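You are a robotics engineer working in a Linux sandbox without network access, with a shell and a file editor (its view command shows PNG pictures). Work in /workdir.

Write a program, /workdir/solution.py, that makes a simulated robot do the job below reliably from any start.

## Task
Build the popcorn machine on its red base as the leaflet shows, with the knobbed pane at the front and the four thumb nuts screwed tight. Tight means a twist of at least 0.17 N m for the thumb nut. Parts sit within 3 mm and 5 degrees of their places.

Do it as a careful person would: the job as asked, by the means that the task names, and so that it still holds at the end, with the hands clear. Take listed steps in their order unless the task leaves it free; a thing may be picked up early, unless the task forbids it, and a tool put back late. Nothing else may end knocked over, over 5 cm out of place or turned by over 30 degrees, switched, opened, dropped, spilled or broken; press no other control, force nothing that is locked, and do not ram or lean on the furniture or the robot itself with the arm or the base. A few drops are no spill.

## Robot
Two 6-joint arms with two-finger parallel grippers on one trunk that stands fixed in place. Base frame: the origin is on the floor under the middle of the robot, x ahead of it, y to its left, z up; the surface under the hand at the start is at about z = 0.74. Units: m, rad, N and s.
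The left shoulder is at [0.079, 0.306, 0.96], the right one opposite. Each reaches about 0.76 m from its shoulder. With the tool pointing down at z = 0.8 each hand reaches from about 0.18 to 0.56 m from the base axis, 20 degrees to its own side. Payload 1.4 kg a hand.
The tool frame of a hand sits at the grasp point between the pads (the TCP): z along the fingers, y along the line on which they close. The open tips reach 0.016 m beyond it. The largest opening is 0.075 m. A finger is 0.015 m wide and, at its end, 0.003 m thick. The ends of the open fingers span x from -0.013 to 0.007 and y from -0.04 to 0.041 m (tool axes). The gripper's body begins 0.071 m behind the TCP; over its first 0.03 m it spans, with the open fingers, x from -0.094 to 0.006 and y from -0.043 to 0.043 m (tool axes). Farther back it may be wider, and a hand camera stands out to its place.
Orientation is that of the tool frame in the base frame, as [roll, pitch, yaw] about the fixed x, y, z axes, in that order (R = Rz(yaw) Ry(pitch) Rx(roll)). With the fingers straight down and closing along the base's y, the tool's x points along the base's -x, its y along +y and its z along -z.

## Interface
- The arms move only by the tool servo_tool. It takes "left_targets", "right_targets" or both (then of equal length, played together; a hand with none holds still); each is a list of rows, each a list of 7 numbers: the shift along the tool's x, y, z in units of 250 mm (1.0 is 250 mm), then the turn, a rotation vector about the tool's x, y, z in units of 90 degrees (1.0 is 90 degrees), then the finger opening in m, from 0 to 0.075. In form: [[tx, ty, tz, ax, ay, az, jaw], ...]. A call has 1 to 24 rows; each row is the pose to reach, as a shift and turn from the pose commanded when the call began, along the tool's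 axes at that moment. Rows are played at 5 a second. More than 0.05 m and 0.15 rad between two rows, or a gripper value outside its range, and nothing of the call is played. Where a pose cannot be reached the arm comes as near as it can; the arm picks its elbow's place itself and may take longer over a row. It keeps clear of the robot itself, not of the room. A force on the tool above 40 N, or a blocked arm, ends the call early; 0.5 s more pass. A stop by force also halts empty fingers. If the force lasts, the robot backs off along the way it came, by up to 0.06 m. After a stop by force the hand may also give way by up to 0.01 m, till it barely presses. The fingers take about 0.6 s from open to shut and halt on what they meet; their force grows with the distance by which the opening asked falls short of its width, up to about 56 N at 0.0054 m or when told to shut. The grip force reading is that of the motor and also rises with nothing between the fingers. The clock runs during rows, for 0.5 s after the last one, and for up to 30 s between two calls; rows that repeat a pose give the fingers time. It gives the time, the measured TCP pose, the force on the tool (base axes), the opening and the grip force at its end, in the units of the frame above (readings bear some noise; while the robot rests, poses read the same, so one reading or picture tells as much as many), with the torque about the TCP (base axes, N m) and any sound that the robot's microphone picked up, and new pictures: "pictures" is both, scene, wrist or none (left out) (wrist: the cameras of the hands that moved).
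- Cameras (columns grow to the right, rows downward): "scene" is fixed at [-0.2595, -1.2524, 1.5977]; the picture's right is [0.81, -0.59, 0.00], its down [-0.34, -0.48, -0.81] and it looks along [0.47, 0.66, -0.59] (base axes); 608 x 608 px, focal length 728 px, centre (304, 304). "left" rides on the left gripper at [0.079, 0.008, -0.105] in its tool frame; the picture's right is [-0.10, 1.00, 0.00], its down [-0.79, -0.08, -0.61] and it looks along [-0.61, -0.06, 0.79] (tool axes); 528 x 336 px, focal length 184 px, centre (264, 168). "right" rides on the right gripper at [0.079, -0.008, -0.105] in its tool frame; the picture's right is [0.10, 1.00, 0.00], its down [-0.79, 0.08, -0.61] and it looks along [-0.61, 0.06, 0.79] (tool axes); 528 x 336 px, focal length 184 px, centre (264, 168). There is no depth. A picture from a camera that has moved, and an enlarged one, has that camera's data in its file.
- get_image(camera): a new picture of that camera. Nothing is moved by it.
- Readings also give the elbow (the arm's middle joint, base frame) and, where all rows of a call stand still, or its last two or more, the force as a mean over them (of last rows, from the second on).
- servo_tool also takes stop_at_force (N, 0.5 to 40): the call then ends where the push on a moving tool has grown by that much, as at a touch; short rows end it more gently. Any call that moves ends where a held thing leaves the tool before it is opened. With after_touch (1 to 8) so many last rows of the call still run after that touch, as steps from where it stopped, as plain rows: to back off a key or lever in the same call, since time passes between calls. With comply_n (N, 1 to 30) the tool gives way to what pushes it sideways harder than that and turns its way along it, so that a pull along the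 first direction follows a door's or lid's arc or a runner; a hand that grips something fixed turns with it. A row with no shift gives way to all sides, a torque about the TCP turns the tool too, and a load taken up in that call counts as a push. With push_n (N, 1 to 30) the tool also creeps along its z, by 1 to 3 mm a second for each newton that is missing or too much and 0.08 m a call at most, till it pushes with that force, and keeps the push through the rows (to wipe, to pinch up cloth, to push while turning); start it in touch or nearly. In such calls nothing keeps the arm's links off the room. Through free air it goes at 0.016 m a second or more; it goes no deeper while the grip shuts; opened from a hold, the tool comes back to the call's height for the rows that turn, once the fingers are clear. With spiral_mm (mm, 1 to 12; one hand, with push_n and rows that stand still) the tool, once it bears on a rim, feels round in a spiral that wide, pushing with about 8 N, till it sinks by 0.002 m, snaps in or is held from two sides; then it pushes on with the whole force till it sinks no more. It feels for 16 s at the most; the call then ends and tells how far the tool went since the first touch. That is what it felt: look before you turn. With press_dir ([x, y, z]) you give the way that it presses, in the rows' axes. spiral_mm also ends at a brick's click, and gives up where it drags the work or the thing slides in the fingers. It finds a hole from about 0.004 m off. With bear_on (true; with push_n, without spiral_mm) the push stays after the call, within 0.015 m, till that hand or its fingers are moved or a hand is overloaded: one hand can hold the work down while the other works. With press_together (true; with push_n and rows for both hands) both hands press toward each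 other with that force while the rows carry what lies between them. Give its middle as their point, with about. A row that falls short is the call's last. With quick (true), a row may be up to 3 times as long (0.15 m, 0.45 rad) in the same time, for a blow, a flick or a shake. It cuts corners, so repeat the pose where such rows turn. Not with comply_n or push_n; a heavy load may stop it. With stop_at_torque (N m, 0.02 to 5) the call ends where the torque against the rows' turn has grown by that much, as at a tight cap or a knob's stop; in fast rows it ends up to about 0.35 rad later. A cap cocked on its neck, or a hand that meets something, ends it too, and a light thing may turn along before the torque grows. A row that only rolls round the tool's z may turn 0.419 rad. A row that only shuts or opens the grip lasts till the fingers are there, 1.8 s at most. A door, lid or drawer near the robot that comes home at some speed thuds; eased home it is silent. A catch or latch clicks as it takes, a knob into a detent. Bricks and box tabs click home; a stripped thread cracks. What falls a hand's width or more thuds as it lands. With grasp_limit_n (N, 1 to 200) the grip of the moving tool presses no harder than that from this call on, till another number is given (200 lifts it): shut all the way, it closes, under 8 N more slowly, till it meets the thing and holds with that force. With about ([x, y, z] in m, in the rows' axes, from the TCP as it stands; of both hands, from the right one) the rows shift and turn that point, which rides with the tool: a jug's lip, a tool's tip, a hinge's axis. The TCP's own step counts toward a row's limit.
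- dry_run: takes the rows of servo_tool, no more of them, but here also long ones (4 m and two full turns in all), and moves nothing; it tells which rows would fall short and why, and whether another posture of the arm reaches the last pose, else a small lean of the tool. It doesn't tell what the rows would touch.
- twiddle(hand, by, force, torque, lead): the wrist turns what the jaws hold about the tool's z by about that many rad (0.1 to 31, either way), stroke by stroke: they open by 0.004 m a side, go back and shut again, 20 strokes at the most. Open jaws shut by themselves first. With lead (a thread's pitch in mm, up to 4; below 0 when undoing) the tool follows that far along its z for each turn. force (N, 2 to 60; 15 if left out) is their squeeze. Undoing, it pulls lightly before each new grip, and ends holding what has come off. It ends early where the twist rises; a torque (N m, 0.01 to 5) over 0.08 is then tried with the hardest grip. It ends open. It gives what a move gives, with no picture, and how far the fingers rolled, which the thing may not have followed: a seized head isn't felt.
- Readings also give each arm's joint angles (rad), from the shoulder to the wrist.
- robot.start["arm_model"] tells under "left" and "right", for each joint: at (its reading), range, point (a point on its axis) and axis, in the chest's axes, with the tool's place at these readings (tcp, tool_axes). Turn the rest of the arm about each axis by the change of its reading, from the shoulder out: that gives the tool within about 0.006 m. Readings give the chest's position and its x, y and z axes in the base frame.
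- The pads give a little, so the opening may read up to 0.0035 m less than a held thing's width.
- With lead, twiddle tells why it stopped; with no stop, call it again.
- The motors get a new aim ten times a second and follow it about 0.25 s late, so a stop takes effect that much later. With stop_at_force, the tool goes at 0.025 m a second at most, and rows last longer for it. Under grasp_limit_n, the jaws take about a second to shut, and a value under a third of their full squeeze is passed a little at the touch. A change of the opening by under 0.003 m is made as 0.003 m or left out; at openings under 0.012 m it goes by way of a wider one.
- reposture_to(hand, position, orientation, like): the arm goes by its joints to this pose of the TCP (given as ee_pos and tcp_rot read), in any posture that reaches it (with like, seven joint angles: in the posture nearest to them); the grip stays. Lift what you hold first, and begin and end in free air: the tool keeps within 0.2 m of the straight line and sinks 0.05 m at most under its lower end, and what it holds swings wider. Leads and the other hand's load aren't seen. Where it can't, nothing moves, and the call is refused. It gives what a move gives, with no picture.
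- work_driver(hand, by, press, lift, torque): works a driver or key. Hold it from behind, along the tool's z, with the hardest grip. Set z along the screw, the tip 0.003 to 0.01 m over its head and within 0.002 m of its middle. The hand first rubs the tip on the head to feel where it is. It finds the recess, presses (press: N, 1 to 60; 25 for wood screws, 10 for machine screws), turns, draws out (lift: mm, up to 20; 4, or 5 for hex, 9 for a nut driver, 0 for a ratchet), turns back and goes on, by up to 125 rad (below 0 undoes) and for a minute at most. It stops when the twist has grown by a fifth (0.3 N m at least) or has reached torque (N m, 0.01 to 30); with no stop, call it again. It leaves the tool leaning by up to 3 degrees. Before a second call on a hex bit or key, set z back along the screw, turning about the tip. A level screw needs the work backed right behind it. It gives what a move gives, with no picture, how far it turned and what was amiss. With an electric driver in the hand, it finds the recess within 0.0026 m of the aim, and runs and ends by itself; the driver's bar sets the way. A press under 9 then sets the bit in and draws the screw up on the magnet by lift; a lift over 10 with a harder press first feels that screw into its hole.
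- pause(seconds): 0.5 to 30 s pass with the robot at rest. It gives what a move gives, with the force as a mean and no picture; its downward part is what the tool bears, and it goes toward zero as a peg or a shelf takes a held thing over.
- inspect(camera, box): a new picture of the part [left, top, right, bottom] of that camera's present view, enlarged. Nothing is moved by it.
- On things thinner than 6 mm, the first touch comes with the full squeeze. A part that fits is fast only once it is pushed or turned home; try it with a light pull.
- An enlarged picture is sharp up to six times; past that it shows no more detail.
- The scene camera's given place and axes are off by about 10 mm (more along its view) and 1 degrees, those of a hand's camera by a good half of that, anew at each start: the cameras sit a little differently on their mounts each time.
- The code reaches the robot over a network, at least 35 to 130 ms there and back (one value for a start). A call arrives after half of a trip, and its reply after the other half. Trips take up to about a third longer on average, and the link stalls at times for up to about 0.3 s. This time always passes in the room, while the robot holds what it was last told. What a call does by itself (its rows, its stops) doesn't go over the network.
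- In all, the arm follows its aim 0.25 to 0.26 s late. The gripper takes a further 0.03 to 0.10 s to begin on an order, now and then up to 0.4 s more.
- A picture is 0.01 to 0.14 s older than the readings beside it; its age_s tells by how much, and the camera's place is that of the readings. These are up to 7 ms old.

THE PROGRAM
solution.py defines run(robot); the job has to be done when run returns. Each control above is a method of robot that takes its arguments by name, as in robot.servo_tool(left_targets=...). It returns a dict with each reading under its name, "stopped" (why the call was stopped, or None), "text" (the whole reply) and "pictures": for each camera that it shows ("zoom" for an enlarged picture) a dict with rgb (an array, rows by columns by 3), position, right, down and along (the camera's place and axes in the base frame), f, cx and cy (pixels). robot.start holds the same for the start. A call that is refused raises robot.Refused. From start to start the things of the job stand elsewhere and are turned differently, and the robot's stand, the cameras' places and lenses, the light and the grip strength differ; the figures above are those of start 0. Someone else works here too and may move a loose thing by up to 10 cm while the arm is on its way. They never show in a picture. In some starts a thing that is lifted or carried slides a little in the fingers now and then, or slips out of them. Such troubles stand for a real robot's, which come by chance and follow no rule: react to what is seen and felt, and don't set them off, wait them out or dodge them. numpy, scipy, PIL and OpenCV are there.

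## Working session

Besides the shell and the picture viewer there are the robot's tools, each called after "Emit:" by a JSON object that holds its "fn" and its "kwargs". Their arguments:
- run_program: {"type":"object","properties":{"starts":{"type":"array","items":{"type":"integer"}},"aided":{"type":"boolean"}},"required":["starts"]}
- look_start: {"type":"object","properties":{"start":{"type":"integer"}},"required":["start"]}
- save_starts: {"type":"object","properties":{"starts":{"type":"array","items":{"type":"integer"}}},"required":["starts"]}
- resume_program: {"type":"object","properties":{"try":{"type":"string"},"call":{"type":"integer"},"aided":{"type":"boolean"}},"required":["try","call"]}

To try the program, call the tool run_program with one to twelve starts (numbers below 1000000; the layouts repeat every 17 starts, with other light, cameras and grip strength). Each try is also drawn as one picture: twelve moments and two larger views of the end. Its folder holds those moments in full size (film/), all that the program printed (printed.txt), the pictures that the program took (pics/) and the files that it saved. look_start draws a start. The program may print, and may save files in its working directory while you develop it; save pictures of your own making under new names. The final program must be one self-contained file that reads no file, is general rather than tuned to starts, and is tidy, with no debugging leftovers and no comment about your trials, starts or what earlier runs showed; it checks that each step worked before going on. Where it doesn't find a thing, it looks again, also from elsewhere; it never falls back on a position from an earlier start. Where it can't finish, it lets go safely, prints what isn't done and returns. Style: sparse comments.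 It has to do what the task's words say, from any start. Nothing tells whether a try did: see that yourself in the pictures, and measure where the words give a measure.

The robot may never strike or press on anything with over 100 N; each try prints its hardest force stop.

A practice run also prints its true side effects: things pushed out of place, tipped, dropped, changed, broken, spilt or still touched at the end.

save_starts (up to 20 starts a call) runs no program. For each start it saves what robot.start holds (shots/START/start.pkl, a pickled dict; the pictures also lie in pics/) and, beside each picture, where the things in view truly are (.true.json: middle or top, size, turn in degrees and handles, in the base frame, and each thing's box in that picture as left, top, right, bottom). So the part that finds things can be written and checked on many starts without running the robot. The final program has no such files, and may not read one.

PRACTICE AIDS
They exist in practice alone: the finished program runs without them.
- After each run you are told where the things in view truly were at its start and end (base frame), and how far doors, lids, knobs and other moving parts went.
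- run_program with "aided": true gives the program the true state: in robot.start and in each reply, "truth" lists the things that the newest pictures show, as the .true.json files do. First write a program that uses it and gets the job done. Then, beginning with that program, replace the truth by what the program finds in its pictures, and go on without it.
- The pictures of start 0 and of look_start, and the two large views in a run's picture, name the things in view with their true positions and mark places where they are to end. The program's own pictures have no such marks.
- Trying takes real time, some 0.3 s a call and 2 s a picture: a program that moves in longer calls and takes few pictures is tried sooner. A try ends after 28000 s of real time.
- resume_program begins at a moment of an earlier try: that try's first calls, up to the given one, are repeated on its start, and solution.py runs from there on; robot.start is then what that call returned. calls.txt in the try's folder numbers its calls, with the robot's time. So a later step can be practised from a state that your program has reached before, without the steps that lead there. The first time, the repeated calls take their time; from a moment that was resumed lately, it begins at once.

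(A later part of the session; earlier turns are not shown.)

```bash
cd /workdir && cat src/76_moving.py
```

```text
# ---------------------------------------------------------------- bringing things within reach

TRAIL = 0.19
TUMBLERS = ('nut', 'cup')


def ball_gap(first, second):
    return (cdist(first[0], second[0]) - first[1][:, None] - second[1]).min()


@functools.cache
def hand_gaps(kind):
    """Least distance between the hands, for each pair of a left and a right grip on the same thing."""
    left, right = hand_balls(kind.opening, 1), hand_balls(kind.opening, -1)
    theirs = apply(kind.grips, right[:, :3]).reshape(-1, 3)
    return np.array([((cdist(mine, theirs) - left[:, 3:]).min(0).reshape(-1, len(right)) - right[:, 3]).min(1)
                     for mine in apply(kind.grips, left[:, :3])])


class Moving(Handling):
    """Chooses grips, passes parts from hand to hand and draws heavy things nearer."""

    drags = 0

    def brushed(self):
        """Loose things that the fingers may push aside to get at a fallen part, once gentler ways have failed."""
        return [nut for nut in self.named('nut') if not nut.fitted and self.doubt > 0.3]

    def take_costs(self, arm, thing, wanted=0.0):
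        """For each grip, the cost of taking the thing from where it is."""
        kind = thing.kind
        if isinstance(thing.carrier, Arm):
            apart = norm(diff(kind.grips, inv(thing.local)) * (1, 1, 1, 0.1, 0.1, 0.1), axis=1)
            return np.where((apart == apart.min()) & (arm is thing.carrier), 0, np.inf)
        runs = taking(thing.pose(), kind.grips)
        costs = self.effort(arm, runs) + kind.costs + self.random.uniform(0, self.doubt, len(runs))
        usable = np.isfinite(costs + wanted)
        costs[usable] += self.crowding(arm, runs[usable, :3], kind.opening, [thing] * (thing is self.base) + self.brushed() * int(thing.lies()))
        return costs

    def give_costs(self, thing, goals, depth, wanted=0.0):
        """For each grip, the cost of fitting the thing with the right hand, and the best of the goals."""
        kind = thing.kind
        runs = giving(self.base.pose() @ goals[:, None], kind.grips, depth)
        rough = self.effort(self.right, runs) + kind.costs
        costs = np.full(rough.shape, np.inf)
        best = cheapest(rough + wanted, 600)
        for k in set(best[0]):
            mine = best[1][best[0] == k]
            ghost, jaw = Thing(thing.name, thing.shape, goals[k], self.base), kind.width + 0.01
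            costs[k, mine] = rough[k, mine] + np.maximum(self.crowding(self.right, runs[k, mine, :2], jaw, [thing]),
                                                         self.crowding(self.right, runs[k, mine, 2:], jaw, [thing], [ghost]))
        return costs.min(0), goals[costs.argmin(0)]

    def fetch(self, thing, goals, depth, dislike=0.0):
        """Get the thing into the right hand, held so that it can be fitted; gives the goal to use."""
        kind, right = thing.kind, self.right
        if thing.lies() and thing.name in TUMBLERS:
            self.turn_over(thing)
            raise Lost(thing)
        for relays in range(3):
            take = self.take_costs(right, thing)
            give, goal = self.give_costs(thing, goals, depth, take + dislike)
            give = give + dislike
            cost, grips, meetings = (take + give).min(), [(take + give).argmin()], []
            log('direct', thing.name, cost.round(2))
            if cost > 1.6 + relays + self.doubt + 9 * (thing.carrier is self.base):
                ideal, ideal_goal = self.give_costs(thing, goals, depth, dislike)
                ideal = ideal + dislike
                plan = self.plan_passes(thing, take, ideal) if kind.passable else self.plan_relay(thing, ideal)
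                if not plan and thing.lies() and kind.falls:
                    plan = self.plan_relay(thing, np.where((kind.costs > 1) & (kind.grips[:, 2, 2] < -0.45), 0, np.inf), rest=kind.falls[0])
                if plan and plan[0] < cost + 0.6:
                    if not kind.passable:
                        self.relay(thing, *plan[1:])
                        continue
                    (cost, grips, meetings), goal = plan, ideal_goal
            if not np.isfinite(cost):
                break
            lift = depth + 0.02 if thing.carrier is self.base else LIFT
            self.pick(self.left if len(meetings) == 1 else right, thing, kind.grips[grips[0]], lift)
            for grip, meeting in zip(grips[1:], meetings):
                self.hand_over(thing, meeting, kind.grips[grip])
            return goal[grips[-1]]
        raise Trouble('the %s could not be brought within reach' % thing.name)

    def plan_passes(self, thing, take_right, give):
        """Cost, grips and meeting poses for getting a thing to the right hand by way of the left."""
        kind, arms = thing.kind, (self.left, self.right)
        x, y, z, yaw, roll = grid((0.33, 0.42), (-0.02, 0.07), (0.23, 0.3), degrees(0, 340, 20), (-PI / 2, 0, PI / 2))
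        meetings = pose(np.c_[x, y, self.table + z], turn(2, yaw) @ turn(0, roll)) @ up(-kind.level / 2)
        points = apply(meetings, thing.shape.hull)
        meetings = meetings[np.min([other.distance(points).min(1) for other in self.things if other is not thing], 0) > 0.035]
        left, right = (np.float32(self.effort(arm, taking(meetings[:, None], kind.grips)[..., (0, 2), :, :])) for arm in arms)
        gaps, take_left, checked = hand_gaps(kind), self.take_costs(self.left, thing), {}
        pairs = np.array([(column[:, None] + right).min(0) for column in left.T]) + kind.costs[:, None]
        pairs = 0.5 * pairs + np.where(gaps > 0.01, (0.006 + 0.02 * self.doubt) / gaps.clip(0.001), np.inf)

        def meet(i, j):
            for m in cheapest(left[:, i] + right[:, j], 25)[0]:
                angles = [arm.joints(run[:3])[0] for arm, run in zip(arms, taking(meetings[m], kind.grips[[i, j]]))]
                balls = [[arm.balls(q, kind.opening) for q in run] for arm, run in zip(arms, angles)]
                if (min(ball_gap(balls[0][a], balls[1][b]) for a, b in ((2, 2), (2, 1), (1, 2), (2, 0), (0, 2))) > 0.01
                        and min(self.clearance(arm, q, kind.opening, [thing], partner=False).min() for arm, q in zip(arms, angles)) > 0.025):
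                    return meetings[m]
            pairs[i, j] = np.inf

        for _ in range(60):
            second_hand = (pairs + take_right).min(1) + 0.5
            total = np.minimum(take_left, second_hand)[:, None] + pairs + give
            i, j = np.unravel_index(total.argmin(), total.shape)
            if not np.isfinite(total[i, j]):
                break
            steps = [(i, (pairs[i] + take_right).argmin())] * int(second_hand[i] < take_left[i]) + [(i, j)]
            checked.update({pair: meet(*pair) for pair in steps if pair not in checked})
            if all(checked[pair] is not None for pair in steps):
                log('pass', total[i, j].round(2), [(round(gaps[p] * 1000), checked[p][:3, 3] * 1000, kind.grips[p[0]][:3, 3] * 1000, kind.grips[p[0]][:3, 2], kind.grips[p[1]][:3, 3] * 1000, kind.grips[p[1]][:3, 2]) for p in steps])
                return total[i, j], [pair[1] for pair in steps[:-1]] + [i, j], [checked[pair] for pair in steps]
        return None

    def hand_over(self, thing, meeting, grip):
        giver = thing.carrier
        taker = self.other(giver)
        self.travel(giver, giver.joints(meeting @ inv(thing.local))[0])
        giver.reach(meeting @ inv(thing.local), 0.005)
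        self.grasp(taker, thing, grip)
        self.let_go(giver)
        self.rest(giver)

    def free_places(self, thing, radius, keep_off=()):
        """Places on the table, near the right arm, with room for a thing; and the room to spare."""
        draw = self.random.uniform
        points = np.c_[draw(self.table_edge + radius + 0.01, 0.62, 6000), draw(-0.7, 0.15, 6000), [self.table + 0.01] * 6000]
        room = np.min([other.distance(points) for other in (*self.things, *keep_off) if other is not thing], 0) - radius
        (free,) = cheapest(np.where(room > 0.014, draw(size=6000), np.inf), 1500)
        return points[free] - 0.01 * Z, room[free]

    def turn_over(self, thing):
        """Pinch a toppled part across its axis, tip it toward upright as far as the hand can, and let it settle."""
        kind, T, draw, plans = thing.kind, thing.pose(), self.random, []
        pinch = apply(T, (kind.level - 0.005) * Z)
        takes = tool(pinch, *grid(degrees(0, 355, 5), np.radians((-28, -20, -10, 0, 10, 20, 35, 40, 44)))) @ up(-0.0115)
        grips = inv(thing.local)[None] if isinstance(thing.carrier, Arm) else inv(T) @ takes[abs(takes[:, :3, 1] @ T[:3, 2]) < 0.1 + 0.2 * self.doubt]
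        places, room = self.free_places(thing, 0.02)
        for arm in [thing.carrier] if isinstance(thing.carrier, Arm) else (self.right, self.left):
            runs = taking(T, grips)
            take = np.zeros(1) if arm.held is thing else self.effort(arm, runs)
            usable = np.isfinite(take) & (arm.held is not thing)
            take[usable] += 0.1 * self.crowding(arm, runs[usable, :3], kind.opening, self.brushed())
            k = draw.choice(np.argsort(take)[:max(np.isfinite(take).sum(), 1)], 20000)
            at = draw.integers(len(places), size=len(k))
            ends = tool(places[at], draw.uniform(-PI, PI, len(k)), draw.choice((-0.66, -0.6, -0.4, 0.6, 0.76, 0.82), len(k)))
            ends = ends @ inv(grips[k])
            ends = up(self.table + 0.004 - apply(ends, thing.shape.hull)[..., 2].min(1)) @ ends
            costs = take[k] + 9 * np.arccos(ends[:, 2, 2]).clip(0.45) + 0.07 / room[at] + self.effort(arm, taking(ends, grips[k])[:, ::2])
            plans += [(costs[j] + 0.1 * self.crowding(arm, taking(ends[j], grips[k[j]])[None], kind.opening, [thing])[0], arm, grips[k[j]], ends[j])
                      for j in cheapest(costs, 150)[0]]
        cost, *plan = min(plans, key=lambda plan: plan[0], default=[np.inf])
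        if cost == np.inf:
            raise Lost(thing)
        log('turn over', plan[0].name, round(cost, 2), *np.degrees(np.arccos([T[2, 2], plan[2][2, 2], -(T @ plan[1])[2, 2], -(plan[2] @ plan[1])[2, 2]])).round(), plan[2][:3, 3] * 1000)
        self.relay(thing, *plan)
        thing.dropped = True

    def plan_relay(self, thing, give, keep_off=(), rest=np.eye(4)):
        """Cost, arm, grip and free place for setting a thing down where the right hand can take it well."""
        kind, draw, plans = thing.kind, self.random.uniform, []
        places, room = self.free_places(thing, norm(apply(rest, thing.shape.hull)[:, :2], axis=1).max(), keep_off)
        spots = upright(places, draw(-PI, PI, len(places))) @ rest
        (seconds,) = cheapest(give + draw(0, 0.15, len(give)), 24)
        onward = (self.effort(self.right, taking(spots[:, None], kind.grips[seconds])[..., 2:, :, :]) + give[seconds]).min(1, initial=np.inf)
        spots, rough = spots[np.isfinite(onward)], (onward + 0.01 / room.clip(0, 0.05))[np.isfinite(onward)]
        for arm in (self.right, self.left):
            take = self.take_costs(arm, thing)
            (firsts,) = cheapest(take + draw(0, 0.15, len(take)), 16)
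            runs = taking(spots[:, None], kind.grips[firsts])
            costs = self.effort(arm, runs[..., ::2, :, :]) + take[firsts] + rough[:, None]
            for s, k in zip(*cheapest(costs, 60)):
                plans.append((costs[s, k] + self.crowding(arm, runs[s, k:k + 1], kind.opening, [thing])[0], arm, kind.grips[firsts[k]], spots[s]))
        for cost, arm, grip, spot in sorted(plans, key=lambda plan: plan[0])[:30]:
            runs, ghost = taking(spot, kind.grips[seconds]), Thing(thing.name, thing.shape, spot)
            if np.isfinite(cost + (self.effort(self.right, runs) + self.crowding(self.right, runs[:, :3], kind.opening, [thing], [ghost, *keep_off])).min()):
                log('relay', thing.name, arm.name, cost.round(2), spot[:3, 3] * 1000, grip[:3, 3] * 1000, grip[:3, 2])
                return cost, arm, grip, spot
        return None

    def relay(self, thing, arm, grip, spot):
        self.pick(arm, thing, grip)
        self.set_down(arm, spot)

    def keep_in_reach(self, thing, goal, depth):
        """Move a part early if the frame, once it stands, would bar the way to it."""
        kind, frame = thing.kind, Thing('frame', Shape().block(184, 154, 0, 150), np.eye(4), self.base)
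        runs = taking(thing.pose(), kind.grips)
        if min((self.effort(arm, runs) + self.crowding(arm, runs, kind.opening, [thing], [frame])).min() for arm in (self.left, self.right)) > 0.5:
            ways = [*self.lane()[::2], *(pane.pose()[:2, 3] for pane in self.things if pane.kind and pane.kind.passable)]
            ways = [Thing('way', Shape().drum(160, 0, 160, 11), pose((*at, self.table))) for at in ways]
            plan = self.plan_relay(thing, self.give_costs(thing, turned(goal, thing.shape.period), depth)[0], [frame, *ways])
            if plan:
                self.relay(thing, *plan[1:])

    def misplacement(self, T):
        """How far a pose of the base is from those at which the right arm can do all the work; under 1 will do."""
        offset = T[..., :2, 3] - shoulder(-1)[:2]
        askew = abs(wrap(yaw_of(T) - np.arctan2(offset[..., 1], offset[..., 0])))
        lane = norm(T[..., None, :2, 3] - self.lane(), axis=-1).min(-1, initial=1)
        return np.max([abs(abs(askew - PI / 2) - PI / 4) / 0.2, 0.75 * (askew < PI / 2), abs(norm(offset, axis=-1) - 0.345) / 0.05,
                       (self.table_edge + 0.115 - T[..., 0, 3]) / 0.045, (0.21 - lane) / 0.04], 0)

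    def lane(self):
        """Places that the right arm has to pass to take panes that the left cannot reach."""
        points = np.zeros((0, 2))
        for thing in self.things:
            if thing.kind and thing.kind.passable and thing.carrier is None:
                runs = taking(thing.pose(), thing.kind.grips)
                if self.effort(self.left, runs).min() > 1:
                    wrist = apply(runs[self.effort(self.right, runs).argmin(), 0], -TIP)
                    points = np.r_[points, np.linspace(shoulder(-1), wrist, 20)[:, :2]]
        return points

    def plan_drag(self, count=4000, steps=24):
        """A grip on the base, and the poses through which it trails behind the hand."""
        base, arm, draw = self.base, self.right, self.random.uniform
        riders = [thing for thing in self.things if thing is base or thing.carrier is base]
        take = self.take_costs(arm, base)
        if not np.isfinite(take).any():
            raise Trouble('the base is out of reach')
        chosen = self.random.choice(cheapest(take, 12)[0], count)
        grips = base.kind.grips[chosen]
        hitch = grips[:, :3, 3] * (1, 1, 0)
        length, swing = draw(0.03, 0.45, count), np.linspace(draw(-1.7, 1.7, count), draw(-1.7, 1.7, count), steps).T
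        yaw = yaw_of(base.pose()) + np.c_[0 * length, np.cumsum(np.sin(swing), 1) * length[:, None] / steps / TRAIL]
        way = yaw[:, :-1] + np.arctan2(hitch[:, 1], hitch[:, 0])[:, None] + swing
        walked = np.cumsum(np.dstack([np.cos(way), np.sin(way), 0 * way]), 1) * length[:, None, None] / steps
        hand = apply(base.pose(), hitch)[:, None] + np.concatenate([0 * walked[:, :1], walked], 1)
        paths = upright(hand, yaw) @ pose(-hitch)[:, None]
        costs = 1.5 * self.misplacement(paths[:, -1]).clip(0.25) + length + 0.2 * (swing ** 2).mean(1) + 0.5 * take[chosen]
        (best,) = cheapest(costs, 150)
        paths, grips, costs = paths[best], grips[best], costs[best]
        costs += 0.5 * self.effort(arm, paths[:, ::3] @ grips[:, None]) + 20 * (self.table_edge + 0.07 - paths[..., 0, 3].min(1)).clip(0)
        loose = [thing for thing in self.things if thing.name in ('nut', 'cup', 'stirrer', 'lid') and thing not in riders]
        gaps = {thing: self.footprint_gap(paths, thing) for thing in self.things if thing not in riders}
        for thing, gap in gaps.items():
            costs += 0.25 * (gap < 0.025) if thing in loose else (0.025 - gap[:]).clip(0) * 30 + 3 * (gap < min(0.004, self.footprint_gap(paths[:1, :1], thing)[0] - 0.001))
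        (best,) = cheapest(costs, 25)
        runs = paths[best, ::4] @ grips[best, None]
        lead = pose(0.05 * unit((runs[:, -1] - runs[:, -2])[:, :3, 3])) @ runs[:, -1]
        costs = costs[best] + 0.5 * self.crowding(arm, runs, 0.008, riders + loose)
        costs += np.minimum(self.crowding(arm, lead[:, None], 0.008, self.things), 0.6)
        if not np.isfinite(costs).any():
            raise Trouble('no way was found to draw the base nearer')
        k = best[costs.argmin()]
        log('drag plan', costs.min().round(2), paths[k, -1][:3, 3] * 1000, self.misplacement(paths[k, -1]), [(t.name, (g[k] * 1000).round()) for t, g in gaps.items() if g[k] < 0.03])
        return grips[k], paths[k], [thing for thing in loose if gaps[thing][k] < 0.025]

    def footprint_gap(self, paths, thing):
        """For each path of the base, how near it comes to the thing, seen from above."""
        points = np.unique((thing.points()[::6, :2] / 0.004).round(), axis=0) * 0.004
        local = abs(apply(inv(paths[:, ::2]), np.c_[points, 0 * points[:, 0]])[..., :2]) - (0.098, 0.089)
        return (norm(local.clip(0), axis=-1) + local.max(-1).clip(None, 0)).min((1, 2))

    def drag(self, grip, path):
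        """Pinch the wall of a socket, take part of the weight and draw the base along."""
        arm, base, at = self.right, self.base, 0.012 * Z
        self.grasp(arm, base, grip)
        tools = up(0.002) @ path @ inv(path[0]) @ arm.pose()
        along = np.r_[0, np.cumsum(norm(np.diff(tools[:, :3, 3], axis=0), axis=1))]
        pull, done = np.zeros(3), 0
        for stroke in range(int(along[-1] / 0.015) + 8):
            done += norm(tools[done:done + 12, :2, 3] - arm.pose()[:2, 3], axis=1).argmin()
            twist = diff(arm.pose(), tools[done])[5]
            log('drag', done, pull, (diff(arm.pose(), tools[done]) * 1000), arm.gap)
            if along[-1] - along[done] < 0.004 or abs(twist) > 0.2 or arm.gap < 0.004:
                break
            pull = arm.force(at) * (1, 1, 0)
            pull = pull * min(1, 17 / (norm(pull) + 1e-6)) + Z * min(4 + 3 * stroke, 9)
            ahead = np.searchsorted(along, along[done] + 0.022).clip(0, len(along) - 1)
            if not arm.steer(between(tools[done], tools[ahead], 5), pull, at):
                break
        arm.steer([arm.pose()] * 4, pull * np.linspace(0.75, 0, 4)[:, None], at)
        T = base.pose()
        self.let_go(arm)
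        base.put(upright((*T[:2, 3], path[0, 2, 3]), yaw_of(T)))

    def bring_base(self):
        while self.misplacement(self.base.pose()) > 1 + 0.04 * self.drags:
            if self.drags > 15:
                raise Trouble('the base could not be drawn nearer')
            self.drags += 1
            grip, path, in_the_way = self.plan_drag()
            for thing in in_the_way:
                plan = self.plan_relay(thing, thing.kind.costs, [Thing('way', Shape().block(230, 210, -50, 0), T) for T in path[::4]])
                if plan:
                    self.relay(thing, *plan[1:])
            self.drag(grip, path)
            self.view(self.right, self.base, self.base.points(), 0.26)
            if not self.look(self.right, self.base, 4 * NUDGED):
                raise Lost(self.base)
            log('base', self.base.pose()[:3, 3] * 1000, self.misplacement(self.base.pose()), diff(self.base.pose(), path[-1]) * 1000)
```

```bash
cd /workdir && cat src/64_kinds.py src/70_scene.py src/62_search.py src/60_survey.py; cat final.py; cat dev/ed.py
```

```text
# ---------------------------------------------------------------- the parts and where to grip them

def degrees(first, last, step):
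    return np.radians(np.arange(first, last + 1e-6, step))


def astride(top, heading, tilt):
    """Tool poses at the top of a round thing, drawn back as they lean so that the pads stay on it."""
    return tool(top - turn(2, heading) @ X * 0.013 * (tilt[:, None] - 0.2).clip(0), heading, tilt)


def round_grips(z, tilts):
    heading, tilt = grid(degrees(0, 345, 15), tilts)
    return astride(z * MM * Z, heading, tilt), 0.3 * abs(tilt - 0.15)


def flat_grips(points, tilts, headings=(0, PI)):
    index, heading, tilt = grid(range(len(points)), headings, tilts)
    points = np.array(points, float)[index.astype(int)]
    return tool(points[:, :3] * MM, heading, tilt), points[:, 3] + 0.3 * abs(tilt - 0.1)


def wall_grips(radius, z, angles, tilts, cost=0.0):
    poses, costs = flat_grips([(0, radius, z, cost)], tilts)
    return (upright((0, 0, 0), angles)[:, None] @ poses).reshape(-1, 4, 4), np.tile(costs, len(angles))


def joined(*families):
    return tuple(np.concatenate(column) for column in zip(*families))


def toppled(shape, tilt):
    """The pose of a shape that has tipped by this angle and rests over the origin."""
    hull = shape.hull @ turn(0, tilt).T
    return pose(-np.r_[(hull.min(0) + hull.max(0))[:2] / 2, hull[:, 2].min()], turn(0, tilt))


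class Kind:
    """A shape, its level that shows best from above, grips with their costs and the width they close on, and how it may fall."""

    def __init__(self, shape, level, width, grips, floor=0.0, squeeze=200, falls=()):
        self.shape, self.level, self.width, self.floor = shape, level * MM, width * MM, floor * MM
        self.falls = [toppled(shape, np.radians(tilt)) for tilt in falls]
        self.grips, self.costs = grips
        self.opening, self.least = min(self.width + 0.018, OPEN), max(self.width - 0.0065, 0.0008)
        self.squeeze, self.passable = squeeze, level > 60 and width < 5


def plate_grips(a, z, lower):
    """Grips on the top edge of an upright plate, and on its sides at these heights."""
    top = [(x, 0, z, abs(x) / 250) for x in np.linspace(12 - a / 2, a / 2 - 12, 7)]
    sides = [flat_grips([(x, 0, low, 0.4) for low in lower], degrees(45, 105, 15), [heading])
             for x, heading in ((10 - a / 2, 0), (a / 2 - 10, PI))]
    return joined(flat_grips(top, degrees(-30, 70, 10)), *sides)


def pane_kind(a, knob=False):
    return Kind(pane_shape(a, knob), 129, 3, plate_grips(a, 119, (70, 95, 115)))


def socket_grips():
    walls = [([(i * 94.1, j * 65, -8, 0) for i, j in CORNERS], (-PI / 2, PI / 2)), ([(i * 80, j * 79.1, -8, 0) for i, j in CORNERS], (0, PI))]
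    poses, costs = joined(*(flat_grips(points, degrees(14, 34, 10), headings) for points, headings in walls))
    return poses @ pose((-0.0005, 0, -0.016)), costs


def post_grips():
    """Grips across a standing post, and shallow ones for a post that lies on the table."""
    headings = degrees(0, 270, 90)
    shallow, costs = joined(flat_grips([(0, 0, z, 1.5) for z in (60, 80, 100, 120, 140)], degrees(40, 100, 10), headings),
                            flat_grips([(0, 0, z, 2.5) for z in (15, 35)], degrees(70, 130, 15), headings))
    return joined(flat_grips([(0, 0, z, abs(z - 130) / 500) for z in (70, 100, 130, 150)], degrees(-30, 100, 10), headings),
                  (shallow @ pose(-0.0095 * Z), costs))


TILTS = degrees(-20, 50, 10)
KINDS = {
    'base': Kind(base_shape(), 50, 7.8, socket_grips(), floor=50),
    'pan': Kind(pan_shape(), 20, 3, joined(wall_grips(47.5, 22, np.array([0, PI]), TILTS),
                                           wall_grips(62.5, 22, np.array([1, 3]) * PI / 2, TILTS, 0.2))),
    'heater': Kind(heater_shape(), 22, 51, round_grips(20, TILTS)),
    'pot': Kind(pot_shape(), 48, 4, wall_grips(42.5, 48, degrees(0, 345, 15), TILTS)),
    'stirrer': Kind(stirrer_shape(), 8, 18, round_grips(29, TILTS)),
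    'lid': Kind(lid_shape(), 7, 21, round_grips(31, TILTS)),
    'post': Kind(post_shape(), 157, 20, post_grips(), falls=[90]),
    'narrow pane': pane_kind(118),
    'wide pane': pane_kind(148),
    'knobbed pane': pane_kind(148, True),
    'roof': Kind(roof_shape(), 8, 16, flat_grips([(x, -10, 27, abs(x) / 100) for x in (-20, 0, 20)], TILTS)),
    'nut': Kind(nut_shape(), 14, 24.6, round_grips(19.5, TILTS), falls=[90, 180]),
    'cup': Kind(cup_shape(), 42, 40, round_grips(44, TILTS), squeeze=12, falls=[67, 107]),
    'sign': Kind(sign_shape(), 62, 4, plate_grips(110, 56, [48])),
}
RACKS = (
    ('pane rack', pane_rack(), 0.134, [('sign', (0, 0, 13)), ('knobbed pane', (0, 50, 5)), ('narrow pane', (0, 100, 5)),
                                       ('narrow pane', (0, 150, 5)), ('wide pane', (0, 200, 5))]),
    ('post rack', post_rack(), 0.163, [('post', (0, y, 6)) for y in (-90, -30, 30, 90)]),
)


# ---------------------------------------------------------------- learning the scene

def viewpoints(arm, target, distance, heading, pitch, roll):
    """Tool poses from which the camera sees the target beside the fingers."""
    R = tool(np.zeros(3), heading, pitch, roll)[..., :3, :3]
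    return pose(target - R @ (-np.sin(0.3), 0, np.cos(0.3)) * distance[:, None] - R @ arm.mount[:3, 3], R)


def bearing(arm, point):
    return np.arctan2(*(point - shoulder(arm.side))[1::-1])


class Scene(World):
    """Calibrates the arms and finds the parts."""

    def add(self, name, T):
        thing = Thing(name, KINDS[name].shape, T)
        thing.kind = KINDS[name]
        self.things.append(thing)
        return thing

    def named(self, name):
        return [thing for thing in self.things if thing.name == name]

    def rest(self, arm):
        q = inverse(tool(shoulder(arm.side) + (0.12, 0.2 * arm.side, 0.1), 1.03 * arm.side, 0.5), arm.side)[0]
        if norm(q - arm.q) > 0.1:
            self.travel(arm, q)

    def sweep(self, arm, shift=0.0):
        """Pictures of the table from above, on this arm's side."""
        pictures, (width, height) = [], arm.view_size()
        if arm.jaw < OPEN and not arm.held:
            arm.grip(OPEN)
        for heading in np.array((-0.15, -0.9) if arm is self.left else (-0.7, -0.1, 0.55)) + shift:
            for r, z, pitch in ((0.26, 1.0, 0.05), (0.32, 1.1, 0.45)):
                p = shoulder(arm.side) * (1, 1, 0) + turn(2, heading) @ (r, 0, z)
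                T = tool(p + np.arange(0, 0.12, 0.02)[:, None] * Z, heading, pitch + np.arange(6) * 0.12)
                q, room = inverse(T, arm.side)
                usable = np.flatnonzero((room > 0.03) & (self.clearance(arm, q, OPEN) > 0.025))
                if len(usable):
                    self.travel(arm, q[usable[0]])
                    pictures += [arm.photo([left * width, 0, (left + 0.5) * width, height / 2]) for left in (0.04, 0.46)]
        return pictures

    def finger_pictures(self, arm):
        width, height = arm.view_size()
        pictures = []
        for jaw in (0, OPEN):
            arm.grip(jaw, 7)
            pictures.append(arm.photo([0.3 * width, 0.3 * height, 0.7 * width, 0.7 * height]))
        return pictures

    def circle_round(self, arm, T, count=10):
        """Pictures of the base from postures that differ as much as they can."""
        draw, target = self.random.uniform, T[:3, 3]
        q, room = arm.joints(viewpoints(arm, target, draw(0.24, 0.42, 3000), bearing(arm, target) + draw(-1.3, 1.3, 3000),
                                        draw(-0.2, 0.9, 3000), draw(-2, 2, 3000)))
        q = q[room > 0.15][:300]
        q = q[self.clearance(arm, q, OPEN) > 0.03]
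        chosen, pictures = list(q[:1]), []
        while 0 < len(chosen) < count:
            chosen.append(q[norm((q[:, None] - chosen) * (3, 1, 1, 1, 1.3, 0.7), axis=2).min(1).argmax()])
        while chosen:
            try:
                self.travel(arm, chosen.pop(int(norm(arm.q - chosen, axis=1).argmin())))
                pictures.append(arm.close_up(target + grid((-0.12, 0.12), (-0.12, 0.12), (-0.02, 0.02)).T))
            except Trouble:
                continue
        self.rest(arm)
        return pictures

    def calibrate(self, T, mounts):
        """Work out both arms' errors from views of the base; gives the base's pose and those views."""
        arms, shape = [self.left, self.right], KINDS['base'].shape
        pictures = [picture for arm in arms for picture in self.circle_round(arm, T)]
        for spread, reach in ((spread_of(20, 40), 100), (spread_of(4, 10), 30), (spread_of(3, 10), 15)):
            sightings = []
            for picture in pictures:
                picture.place()
                seen, score, information, _ = fit([(shape, picture, hand_screen(picture))], T, spread, reach)
                if score > 0.5:
                    sightings.append((picture, seen, information))
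            if len(sightings) < 6:
                raise Trouble('the base was not seen often enough')
            T, misfits = solve_arms(arms, mounts, sightings, T, self.table)
        if min(sum(p.arm is arm and m < 6 for (p, _, _), m in zip(sightings, misfits)) for arm in arms) < 7:
            raise Trouble('the views of the base disagree')
        return T, pictures

    def facing(self, T, pictures):
        """The base's pose, turned so that the label is at its front."""
        redness = []
        for way in (1, -1):
            points, scores = apply(T, grid((-70, -40, 30, 75), [-83.5 * way], (-10, -36)).T * MM), [0.5]
            for picture in pictures:
                picture.place()
                if unit(picture.T[:3, 3] - points.mean(0)) @ T[:3, 1] * way < -0.15:
                    seen = picture.shows(points, hand_screen(picture))
                    scores += list(colour_scores(picture, picture.project(points)[None])[0, seen, 0])
            redness.append(np.mean(scores))
        return T @ upright((0, 0, 0), PI * (redness[0] > redness[1]))

    def learn(self):
        arms, mounts = (self.left, self.right), {}
        self.things = [Thing('unseen', Shape().block(700, 1800, 0, 190), pose((0.6, 0, self.table)))]
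        for arm in arms:
            self.rest(arm)
        for attempt in range(3):
            pictures = []
            for arm in arms:
                own = self.sweep(arm, 0.15 * attempt * (-1) ** attempt)
                arm.grey, pictures = table_grey(own, self.table), pictures + own
                mount, score = find_mount(self.finger_pictures(arm))
                if score > 0.6:
                    arm.mount = mounts[arm] = mount
                self.rest(arm)
            unseen, self.things = self.things, []
            try:
                score, T = Survey(self, [p for p in pictures if p.arm is self.right]).find(KINDS['base'], ROUGH)
                self.things = unseen
                if not score:
                    raise Trouble('the base was not found')
                T, views = self.calibrate(T, mounts)
                self.table, self.things = T[2, 3] - BASE_TOP, []
                self.base = self.add('base', self.facing(T, pictures + views))
                self.take_stock(Survey(self, pictures))
                return
            except Trouble as trouble:
                print('Looking again:', trouble)
                self.things = unseen
        raise Trouble('not all parts were found')

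    def take_stock(self, survey):
        for name, rack, level, slots in RACKS:
            whole = Shape(rack.period).add(rack)
            for kind, at in slots:
                whole.add(KINDS[kind].shape, pose(np.array(at) * MM))
            rough = survey.find(Kind(whole, level / MM, 0, (None, None)))[1]
            starts = rough @ pose(grid((-15, -7.5, 0, 7.5, 15), (-7.5, 0, 7.5), [0]).T * MM)
            score, T = max((survey.judge(whole, start) for start in starts), key=lambda r: r[0])
            if score < 0.2:
                raise Trouble('the %s was not found' % name)
            self.things.append(Thing(name, rack, T))
            for kind, at in slots:
                self.add(kind, T @ pose(np.array(at) * MM))
        missing = self.stock(survey, ('roof', 'pan', 'lid', 'pot', 'heater', 'cup', 'stirrer', 'nut', 'nut', 'nut', 'nut'), 0.42)
        self.fence_leaflet(survey)
        missing = self.stock(survey, missing, 0.2)
        if missing:
            raise Trouble('the %s was not found' % missing[0])
        parts = [thing for thing in self.things if thing.kind and thing.name != 'cup']
        self.table_edge = min(apply(part.pose(), part.shape.hull)[:, 0].min() for part in parts) - 0.01

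    def stock(self, survey, names, bar):
        """Add the parts that show at least this clearly; gives the names of the others."""
        missing = []
        for name in names:
            score, T = survey.find(KINDS[name])
            log('stock', name, round(score, 2), T[:3, 3] * 1000)
            if score > bar:
                self.add(name, T)
            else:
                missing.append(name)
        return missing

    def fence_leaflet(self, survey):
        """The leaflet on its stand shows as a large, pale, printed patch at the back."""
        layers, cells = survey.map(0.008), np.dstack([survey.cells, np.full(survey.cells.shape[:2], self.table + 0.015)])
        pale = (layers[..., 2 + COLOURS.index('cream')] > 0.7) & (cells[..., 0] > 0.55)
        pale &= np.min([thing.distance(cells) for thing in self.things], 0) > 0.025
        pale = cv2.morphologyEx(cv2.morphologyEx(np.uint8(pale), cv2.MORPH_OPEN, np.ones((3, 3))), cv2.MORPH_CLOSE, np.ones((9, 9)))
        count, labels, stats, _ = cv2.connectedComponentsWithStats(pale)
        patches = [labels == k for k in range(1, count) if stats[k, cv2.CC_STAT_AREA] * CELL ** 2 > 0.012 and stats[k, cv2.CC_STAT_WIDTH] * CELL > 0.25]
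        for patch in sorted(patches, key=lambda patch: -norm(layers[patch, :2], axis=1).sum()):
            edge = patch.argmax(0)[patch.any(0)]
            T = upright(self.table * Z, np.arctan(np.median(edge[:-40] - edge[40:]) / 40).clip(-0.4, 0.4))
            points = apply(inv(T), cells[patch])
            front, (right, left) = np.percentile(points[:, 0], 2), np.percentile(points[:, 1], (1, 99))
            shape = Shape()
            for k in range(4):
                shape.block(200, (left - right) / MM, 0, 70 + 60 * k, (100 + 25 * k, 0))
            for back in np.arange(0, 0.06, 0.01):
                fence = Thing('leaflet', shape, T @ pose((front + back, (left + right) / 2, 0)))
                log('leaflet', fence.pose()[:3, 3] * 1000, round(yaw_of(T), 2), round(norm(layers[patch, :2], axis=1).sum()))
                if min(fence.distance(thing.points()).min() for thing in self.things) > 0:
                    return self.things.append(fence)
# ---------------------------------------------------------------- finding things on the table

CELL = 0.0025
AREA = np.array([(0.16, -0.84), (0.86, 0.54)])
LYING = spread_of((10, 10, 1.5), (6, 6, 150))
TUMBLED = spread_of((10, 10, 2), (80, 80, 200))
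ROUGH = spread_of((20, 20, 15), (40, 40, 150))


def table_grey(pictures, table):
    points = grid(np.arange(0.3, 0.7, 0.01), np.arange(-0.6, 0.4, 0.01), [table]).T
    colours = np.concatenate([p.sample(p.project(points)[None])[0][p.shows(points, hand_screen(p))] for p in pictures])
    return np.median(colours[np.ptp(colours, axis=1) < 0.35 * colours.max(1)], 0)


class Survey:
    """Pictures of the table, seen as maps of edges and colours at any height."""

    def __init__(self, world, pictures):
        self.world, self.pictures, self.maps = world, pictures, {}
        for picture in pictures:
            picture.place()
        self.cells = np.stack(np.meshgrid(*(np.arange(*span, CELL) for span in AREA.T), indexing='ij'), -1)

    def map(self, level):
        if level not in self.maps:
            points = np.dstack([self.cells, np.full(self.cells.shape[:2], self.world.table + level)])
            total, weights = np.zeros((*points.shape[:2], 2 + len(COLOURS))), 1e-6
            for picture in self.pictures:
                coarse = points[::4, ::4]
                seen = picture.shows(coarse.reshape(-1, 3), hand_screen(picture)).reshape(coarse.shape[:2])
                seen = cv2.resize(cv2.erode(np.uint8(seen), np.ones((2, 2))), points.shape[1::-1], interpolation=cv2.INTER_NEAREST)
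                pixels = picture.project(points)
                weight = np.float32(seen / norm(points - picture.T[:3, 3], axis=-1) ** 4)[..., None]
                total = total + weight * np.dstack([edge_field(picture.sample(pixels), 1), colour_scores(picture, pixels)])
                weights = weights + weight
            self.maps[level] = np.float32(total / weights)
        return self.maps[level]

    def propose(self, shape, level, count):
        """Upright poses at which the shape's edges and colours at that level fit the map best."""
        lines = shape.lines[(abs(shape.lines[..., 2] - level) < 0.0035).all(1)]
        lengths = norm(lines[:, 1] - lines[:, 0], axis=1)
        index = np.repeat(np.arange(len(lines)), 1 + (lengths / CELL).astype(int))
        share = (np.arange(len(index)) - np.searchsorted(index, index) + 0.5) / np.bincount(index)[index]
        points = lines[index, 0] + share[:, None] * (lines[index, 1] - lines[index, 0])
        spots = shape.spots[abs(shape.spots[:, 2] - level) < 0.022]
        radius = norm(np.r_[points, spots[:, :3]][:, :2], axis=1).max()
        half, layers = int(radius / CELL) + 2, self.map(level)
        best, best_yaw = np.full(layers.shape[:2], -1.0), np.zeros(layers.shape[:2])
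        for yaw in np.arange(0, shape.period + 1e-6, min(0.2, 0.009 / radius)):
            R, kernel = turn(2, yaw), np.zeros((2 * half + 1, 2 * half + 1, layers.shape[2]), np.float32)
            along = unit(lines[index, 1] - lines[index, 0]) @ R.T
            i, j = (np.round((points @ R.T)[:, :2] / CELL).astype(int) + half).T
            np.add.at(kernel[..., :2], (i, j), doubled(along * (1, -1, 0)) * 2 / len(points))
            i, j = (np.round((spots[:, :3] @ R.T)[:, :2] / CELL).astype(int) + half).T
            np.add.at(kernel, (i, j, 2 + spots[:, 3].astype(int)), 1 / len(spots))
            response = sum(cv2.filter2D(layers[..., k], -1, kernel[..., k], borderType=cv2.BORDER_CONSTANT)
                           for k in range(layers.shape[2]) if kernel[..., k].any())
            best_yaw[response > best] = yaw
            best = np.maximum(best, response)
        return [upright((*self.cells[i, j], self.world.table), best_yaw[i, j]) for j, i in peaks_of(best, count, 9)]

    def judge(self, shape, T, thing=None, spread=LYING, count=3):
        """The pose fitted in the pictures that show the place best, and how well it looks there."""
        points, ranked = apply(T, shape.hull[::max(1, len(shape.hull) // 40)]), []
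        for picture in self.pictures:
            if picture.shows(points).mean() > 0.4:
                screens = hand_screen(picture) + self.world.screens(picture.arm, thing)
                ranked.append((picture.shows(points, screens).mean() ** 2 / norm(picture.T[:3, 3] - T[:3, 3]), picture, screens))
        results = []
        for worth, picture, screens in sorted(ranked, key=lambda item: -item[0])[:count]:
            view = (shape, picture, screens)
            fitted, score = fit([view], T, spread, 50 if spread is ROUGH else 12)[:2]
            results.append((score * colour_match(view, fitted), worth, fitted))
        if not results:
            return 0.0, T
        score = np.average([r[0] for r in results], weights=[r[1] + 1e-6 for r in results])
        return score, max(results, key=lambda r: r[0] * r[1])[2]

    def find(self, kind, spread=LYING, thing=None, fall=None, hints=(), avoid=()):
        """The likeliest place where a thing of this kind stands, or lies after a fall, as (score, pose)."""
        found, rest = [], pose(kind.floor * Z) if fall is None else fall
        outline = Shape(2 * PI if abs(rest[2, 2]) < 0.9 else kind.shape.period).add(kind.shape, rest)
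        long = fall is not None and kind.level > 0.1
        turns = 1 if outline.period < 2 * PI else 2 if long or fall is None else 6
        for T in [*hints, *self.propose(outline, kind.level if fall is None else outline.hull[:, 2].max() - 0.003, 30)]:
            middle = apply(T, [(0, 0, 0.008 + 0.02 * long)])
            if len(found) < 5 * turns and all(other.distance(middle)[0] > 0.004 for other in (*self.world.things, *avoid) if other is not thing):
                found += [self.judge(kind.shape, T @ upright((0, 0, 0), 2 * PI * k / turns) @ rest, thing, spread) for k in range(turns)]
        return max(found, key=lambda r: r[0], default=(0.0, np.eye(4)))

    def locate(self, thing, avoid=()):
        """Where and how a thing most likely is, as (score, pose)."""
        found = [self.find(thing.kind, thing=thing, avoid=avoid)]
        hints = upright((*found[0][1][:2, 3], self.world.table), np.array([0, PI / 6])) if thing.kind.level < 0.1 else ()
        found += [self.find(thing.kind, TUMBLED, thing, fall, hints, avoid) for fall in thing.kind.falls]
        log('locate', thing.name, [(round(score, 2), diff(T, thing.pose())[:3] * 1000) for score, T in found])
        # A nut that is upside down shows all the edges of an upright one, and more.
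        score, T = max(found, key=lambda r: r[0] * (1.2 if r[1][2, 2] < -0.9 else 1))
        if thing.name == 'post' and T[2, 2] < 0.5:
            stud, ends = stud_shape(z=15.4, h=17), (T, T @ about(thing.kind.level / 2 * Z, PI * X))
            T = max(ends, key=lambda end: self.judge(stud, end @ pose(thing.kind.level * Z), thing, spread_of(1.5, 10))[0])
        return score, T
# ---------------------------------------------------------------- calibration

def whitener(covariance):
    return np.linalg.inv(np.linalg.cholesky(covariance))


def find_mount(pictures):
    """The camera's place on the hand, from pictures of the shut and the open fingers."""
    for picture in pictures:
        picture.T = picture.arm.given_mount
    views = [(finger_edges(picture.jaw), picture, ()) for picture in pictures]
    T, score = fit(views, np.eye(4), spread_of(7, 12), 70)[:2]
    return inv(T) @ pictures[0].T, score


def solve_arms(arms, mounts, sightings, base, table):
    """Joint errors and camera mounts that make all sightings of the base agree; gives its pose and the misfits."""
    terms = []
    for picture, T, information in sightings:
        J = jacobian(picture.q, picture.arm.side)
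        J[:, :3] += np.cross(J[:, 3:], T[:3, 3] - picture.tool[:3, 3])
        covariance = 1.5 * np.linalg.inv(information + np.eye(6) * 1e4) + J.T @ J * 0.001 ** 2 + np.eye(6) * 0.0001 ** 2
        terms.append((inv(picture.T) @ T, whitener(covariance)))
    seen, weights = map(np.array, zip(*terms))
    q = np.array([picture.q for picture, _, _ in sightings])
    owner = np.array([arms.index(picture.arm) for picture, _, _ in sightings])
    level = upright((*base[:2, 3], table + BASE_TOP), yaw_of(base))

    def misfits(x):
        out = np.zeros((len(q), 6))
        for k, (arm, own) in enumerate(zip(arms, x[6:].reshape(len(arms), -1))):
            arm.offset, arm.mount, arm.give = own[:6], nudge(arm.given_mount, own[6:12]), GIVE + own[12:18]
            arm.shift = own[18:] + (forward(arm.first, arm.side) - forward(arm.first + arm.offset, arm.side))[:3, 3]
            mine = owner == k
            if mine.any():
                out[mine] = diff(arm.pose(q[mine]) @ arm.mount @ seen[mine], nudge(level, x[:6]))
        return (weights @ out[..., None])[..., 0]

    def residuals(x):
        out = misfits(x)
        out = [(out / np.sqrt(1 + (out ** 2).sum(1, keepdims=True) / 40)).ravel(), x / spread]
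        for arm in arms:
            if arm in mounts:
                out.append(diff(inv(arm.mount @ inv(mounts[arm])), np.eye(4)) / ([0.0006, 0.0003, 0.0008] + [0.005, 0.004, 0.006]))
        return np.concatenate(out)

    each = np.r_[12, 10, 10, 45, 30, 45, [6] * 3, [10] * 3, 500 * GIVE + 0.01, 5, 5, 3] * MM
    spread = np.r_[0.1, 0.1, 0.002, 3e-4, 3e-4, 0.5, np.tile(each, len(arms))]
    x = least_squares(residuals, np.zeros(len(spread)), x_scale=spread, max_nfev=30).x
    return nudge(level, x[:6]), norm(misfits(x), axis=1)


"""Builds the tidy program from src/: python final.py [out]"""
import ast,glob,re,sys,py_compile
out=sys.argv[1] if len(sys.argv)>1 else '/workdir/solution.py'
text=''.join(open(f).read() for f in sorted(glob.glob('/workdir/src/*.py')))
lines=text.split('\n');drop=set()
for node in ast.walk(ast.parse(text)):
    for field in('body','orelse','finalbody'):
        block=getattr(node,field,None)
        if not isinstance(block,list): continue
        dev=[s for s in block if isinstance(s,ast.Expr) and isinstance(s.value,ast.Call) and getattr(s.value.func,'id','') in('log','seen','shot','probe')]
        assert not dev or len(dev)<len(block),lines[dev[0].lineno-1]
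        for s in dev: drop|=set(range(s.lineno-1,s.end_lineno))
text='\n'.join(l for k,l in enumerate(lines) if k not in drop)
text=re.sub(r'\n+(# -{20,} [^\n]*)\n+',r'\n\n\n\1\n\n',text)
text=re.sub(r'\n{4,}','\n\n\n',text).rstrip('\n')+'\n'
open(out,'w').write(text);py_compile.compile(out,doraise=True)
tree=ast.parse(text)
names=[n.id for n in ast.walk(tree) if isinstance(n,ast.Name) and isinstance(n.ctx,ast.Load)]+[n.attr for n in ast.walk(tree) if isinstance(n,ast.Attribute) and isinstance(n.ctx,ast.Load)]
print('lines',text.count('\n'),'longest',max(map(len,text.split('\n'))))
print('dev names',[n for n in('log','seen','shot','probe','Spy','where_from','truth','open') if re.search(r'(?<![\w.])%s[(.]'%n,text)])
print('unused defs',[n.name for n in ast.walk(tree) if isinstance(n,(ast.FunctionDef,ast.ClassDef)) and n.name not in names and n.name not in('run','__init__')])
top=[t for s in tree.body if isinstance(s,ast.Assign) for x in s.targets for t in ast.walk(x) if isinstance(t,ast.Name)]
print('unused globals',[t.id for t in top if t.id not in names])
print('unused attributes',sorted({n.attr for n in ast.walk(tree) if isinstance(n,ast.Attribute) and isinstance(n.ctx,ast.Store) and n.attr not in names}))
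for f in ast.walk(tree):
    if isinstance(f,ast.FunctionDef):
        ns=[n for n in ast.walk(f) if isinstance(n,ast.Name)];used={n.id for n in ns if isinstance(n.ctx,ast.Load)}
        idle=({n.id for n in ns if isinstance(n.ctx,ast.Store)}|{a.arg for a in f.args.args})-used-{'_','self'}
        if idle: print('unused in',f.name,idle)
def sub(f,a,b):
    import glob
    f=glob.glob('/workdir/src/%s*'%f)[0] if '/' not in f else f
    s=open(f).read();assert s.count(a)==1,(f,a,s.count(a));open(f,'w').write(s.replace(a,b))
def cut(f,a,b,new):
    """replace from the start of a up to the start of b"""
    import glob
    f=glob.glob('/workdir/src/%s*'%f)[0] if '/' not in f else f
    s=open(f).read();assert s.count(a)==1,(f,a,s.count(a));i=s.index(a);j=s.index(b,i+1) if b else len(s);open(f,'w').write(s[:i]+new+s[j:])
```

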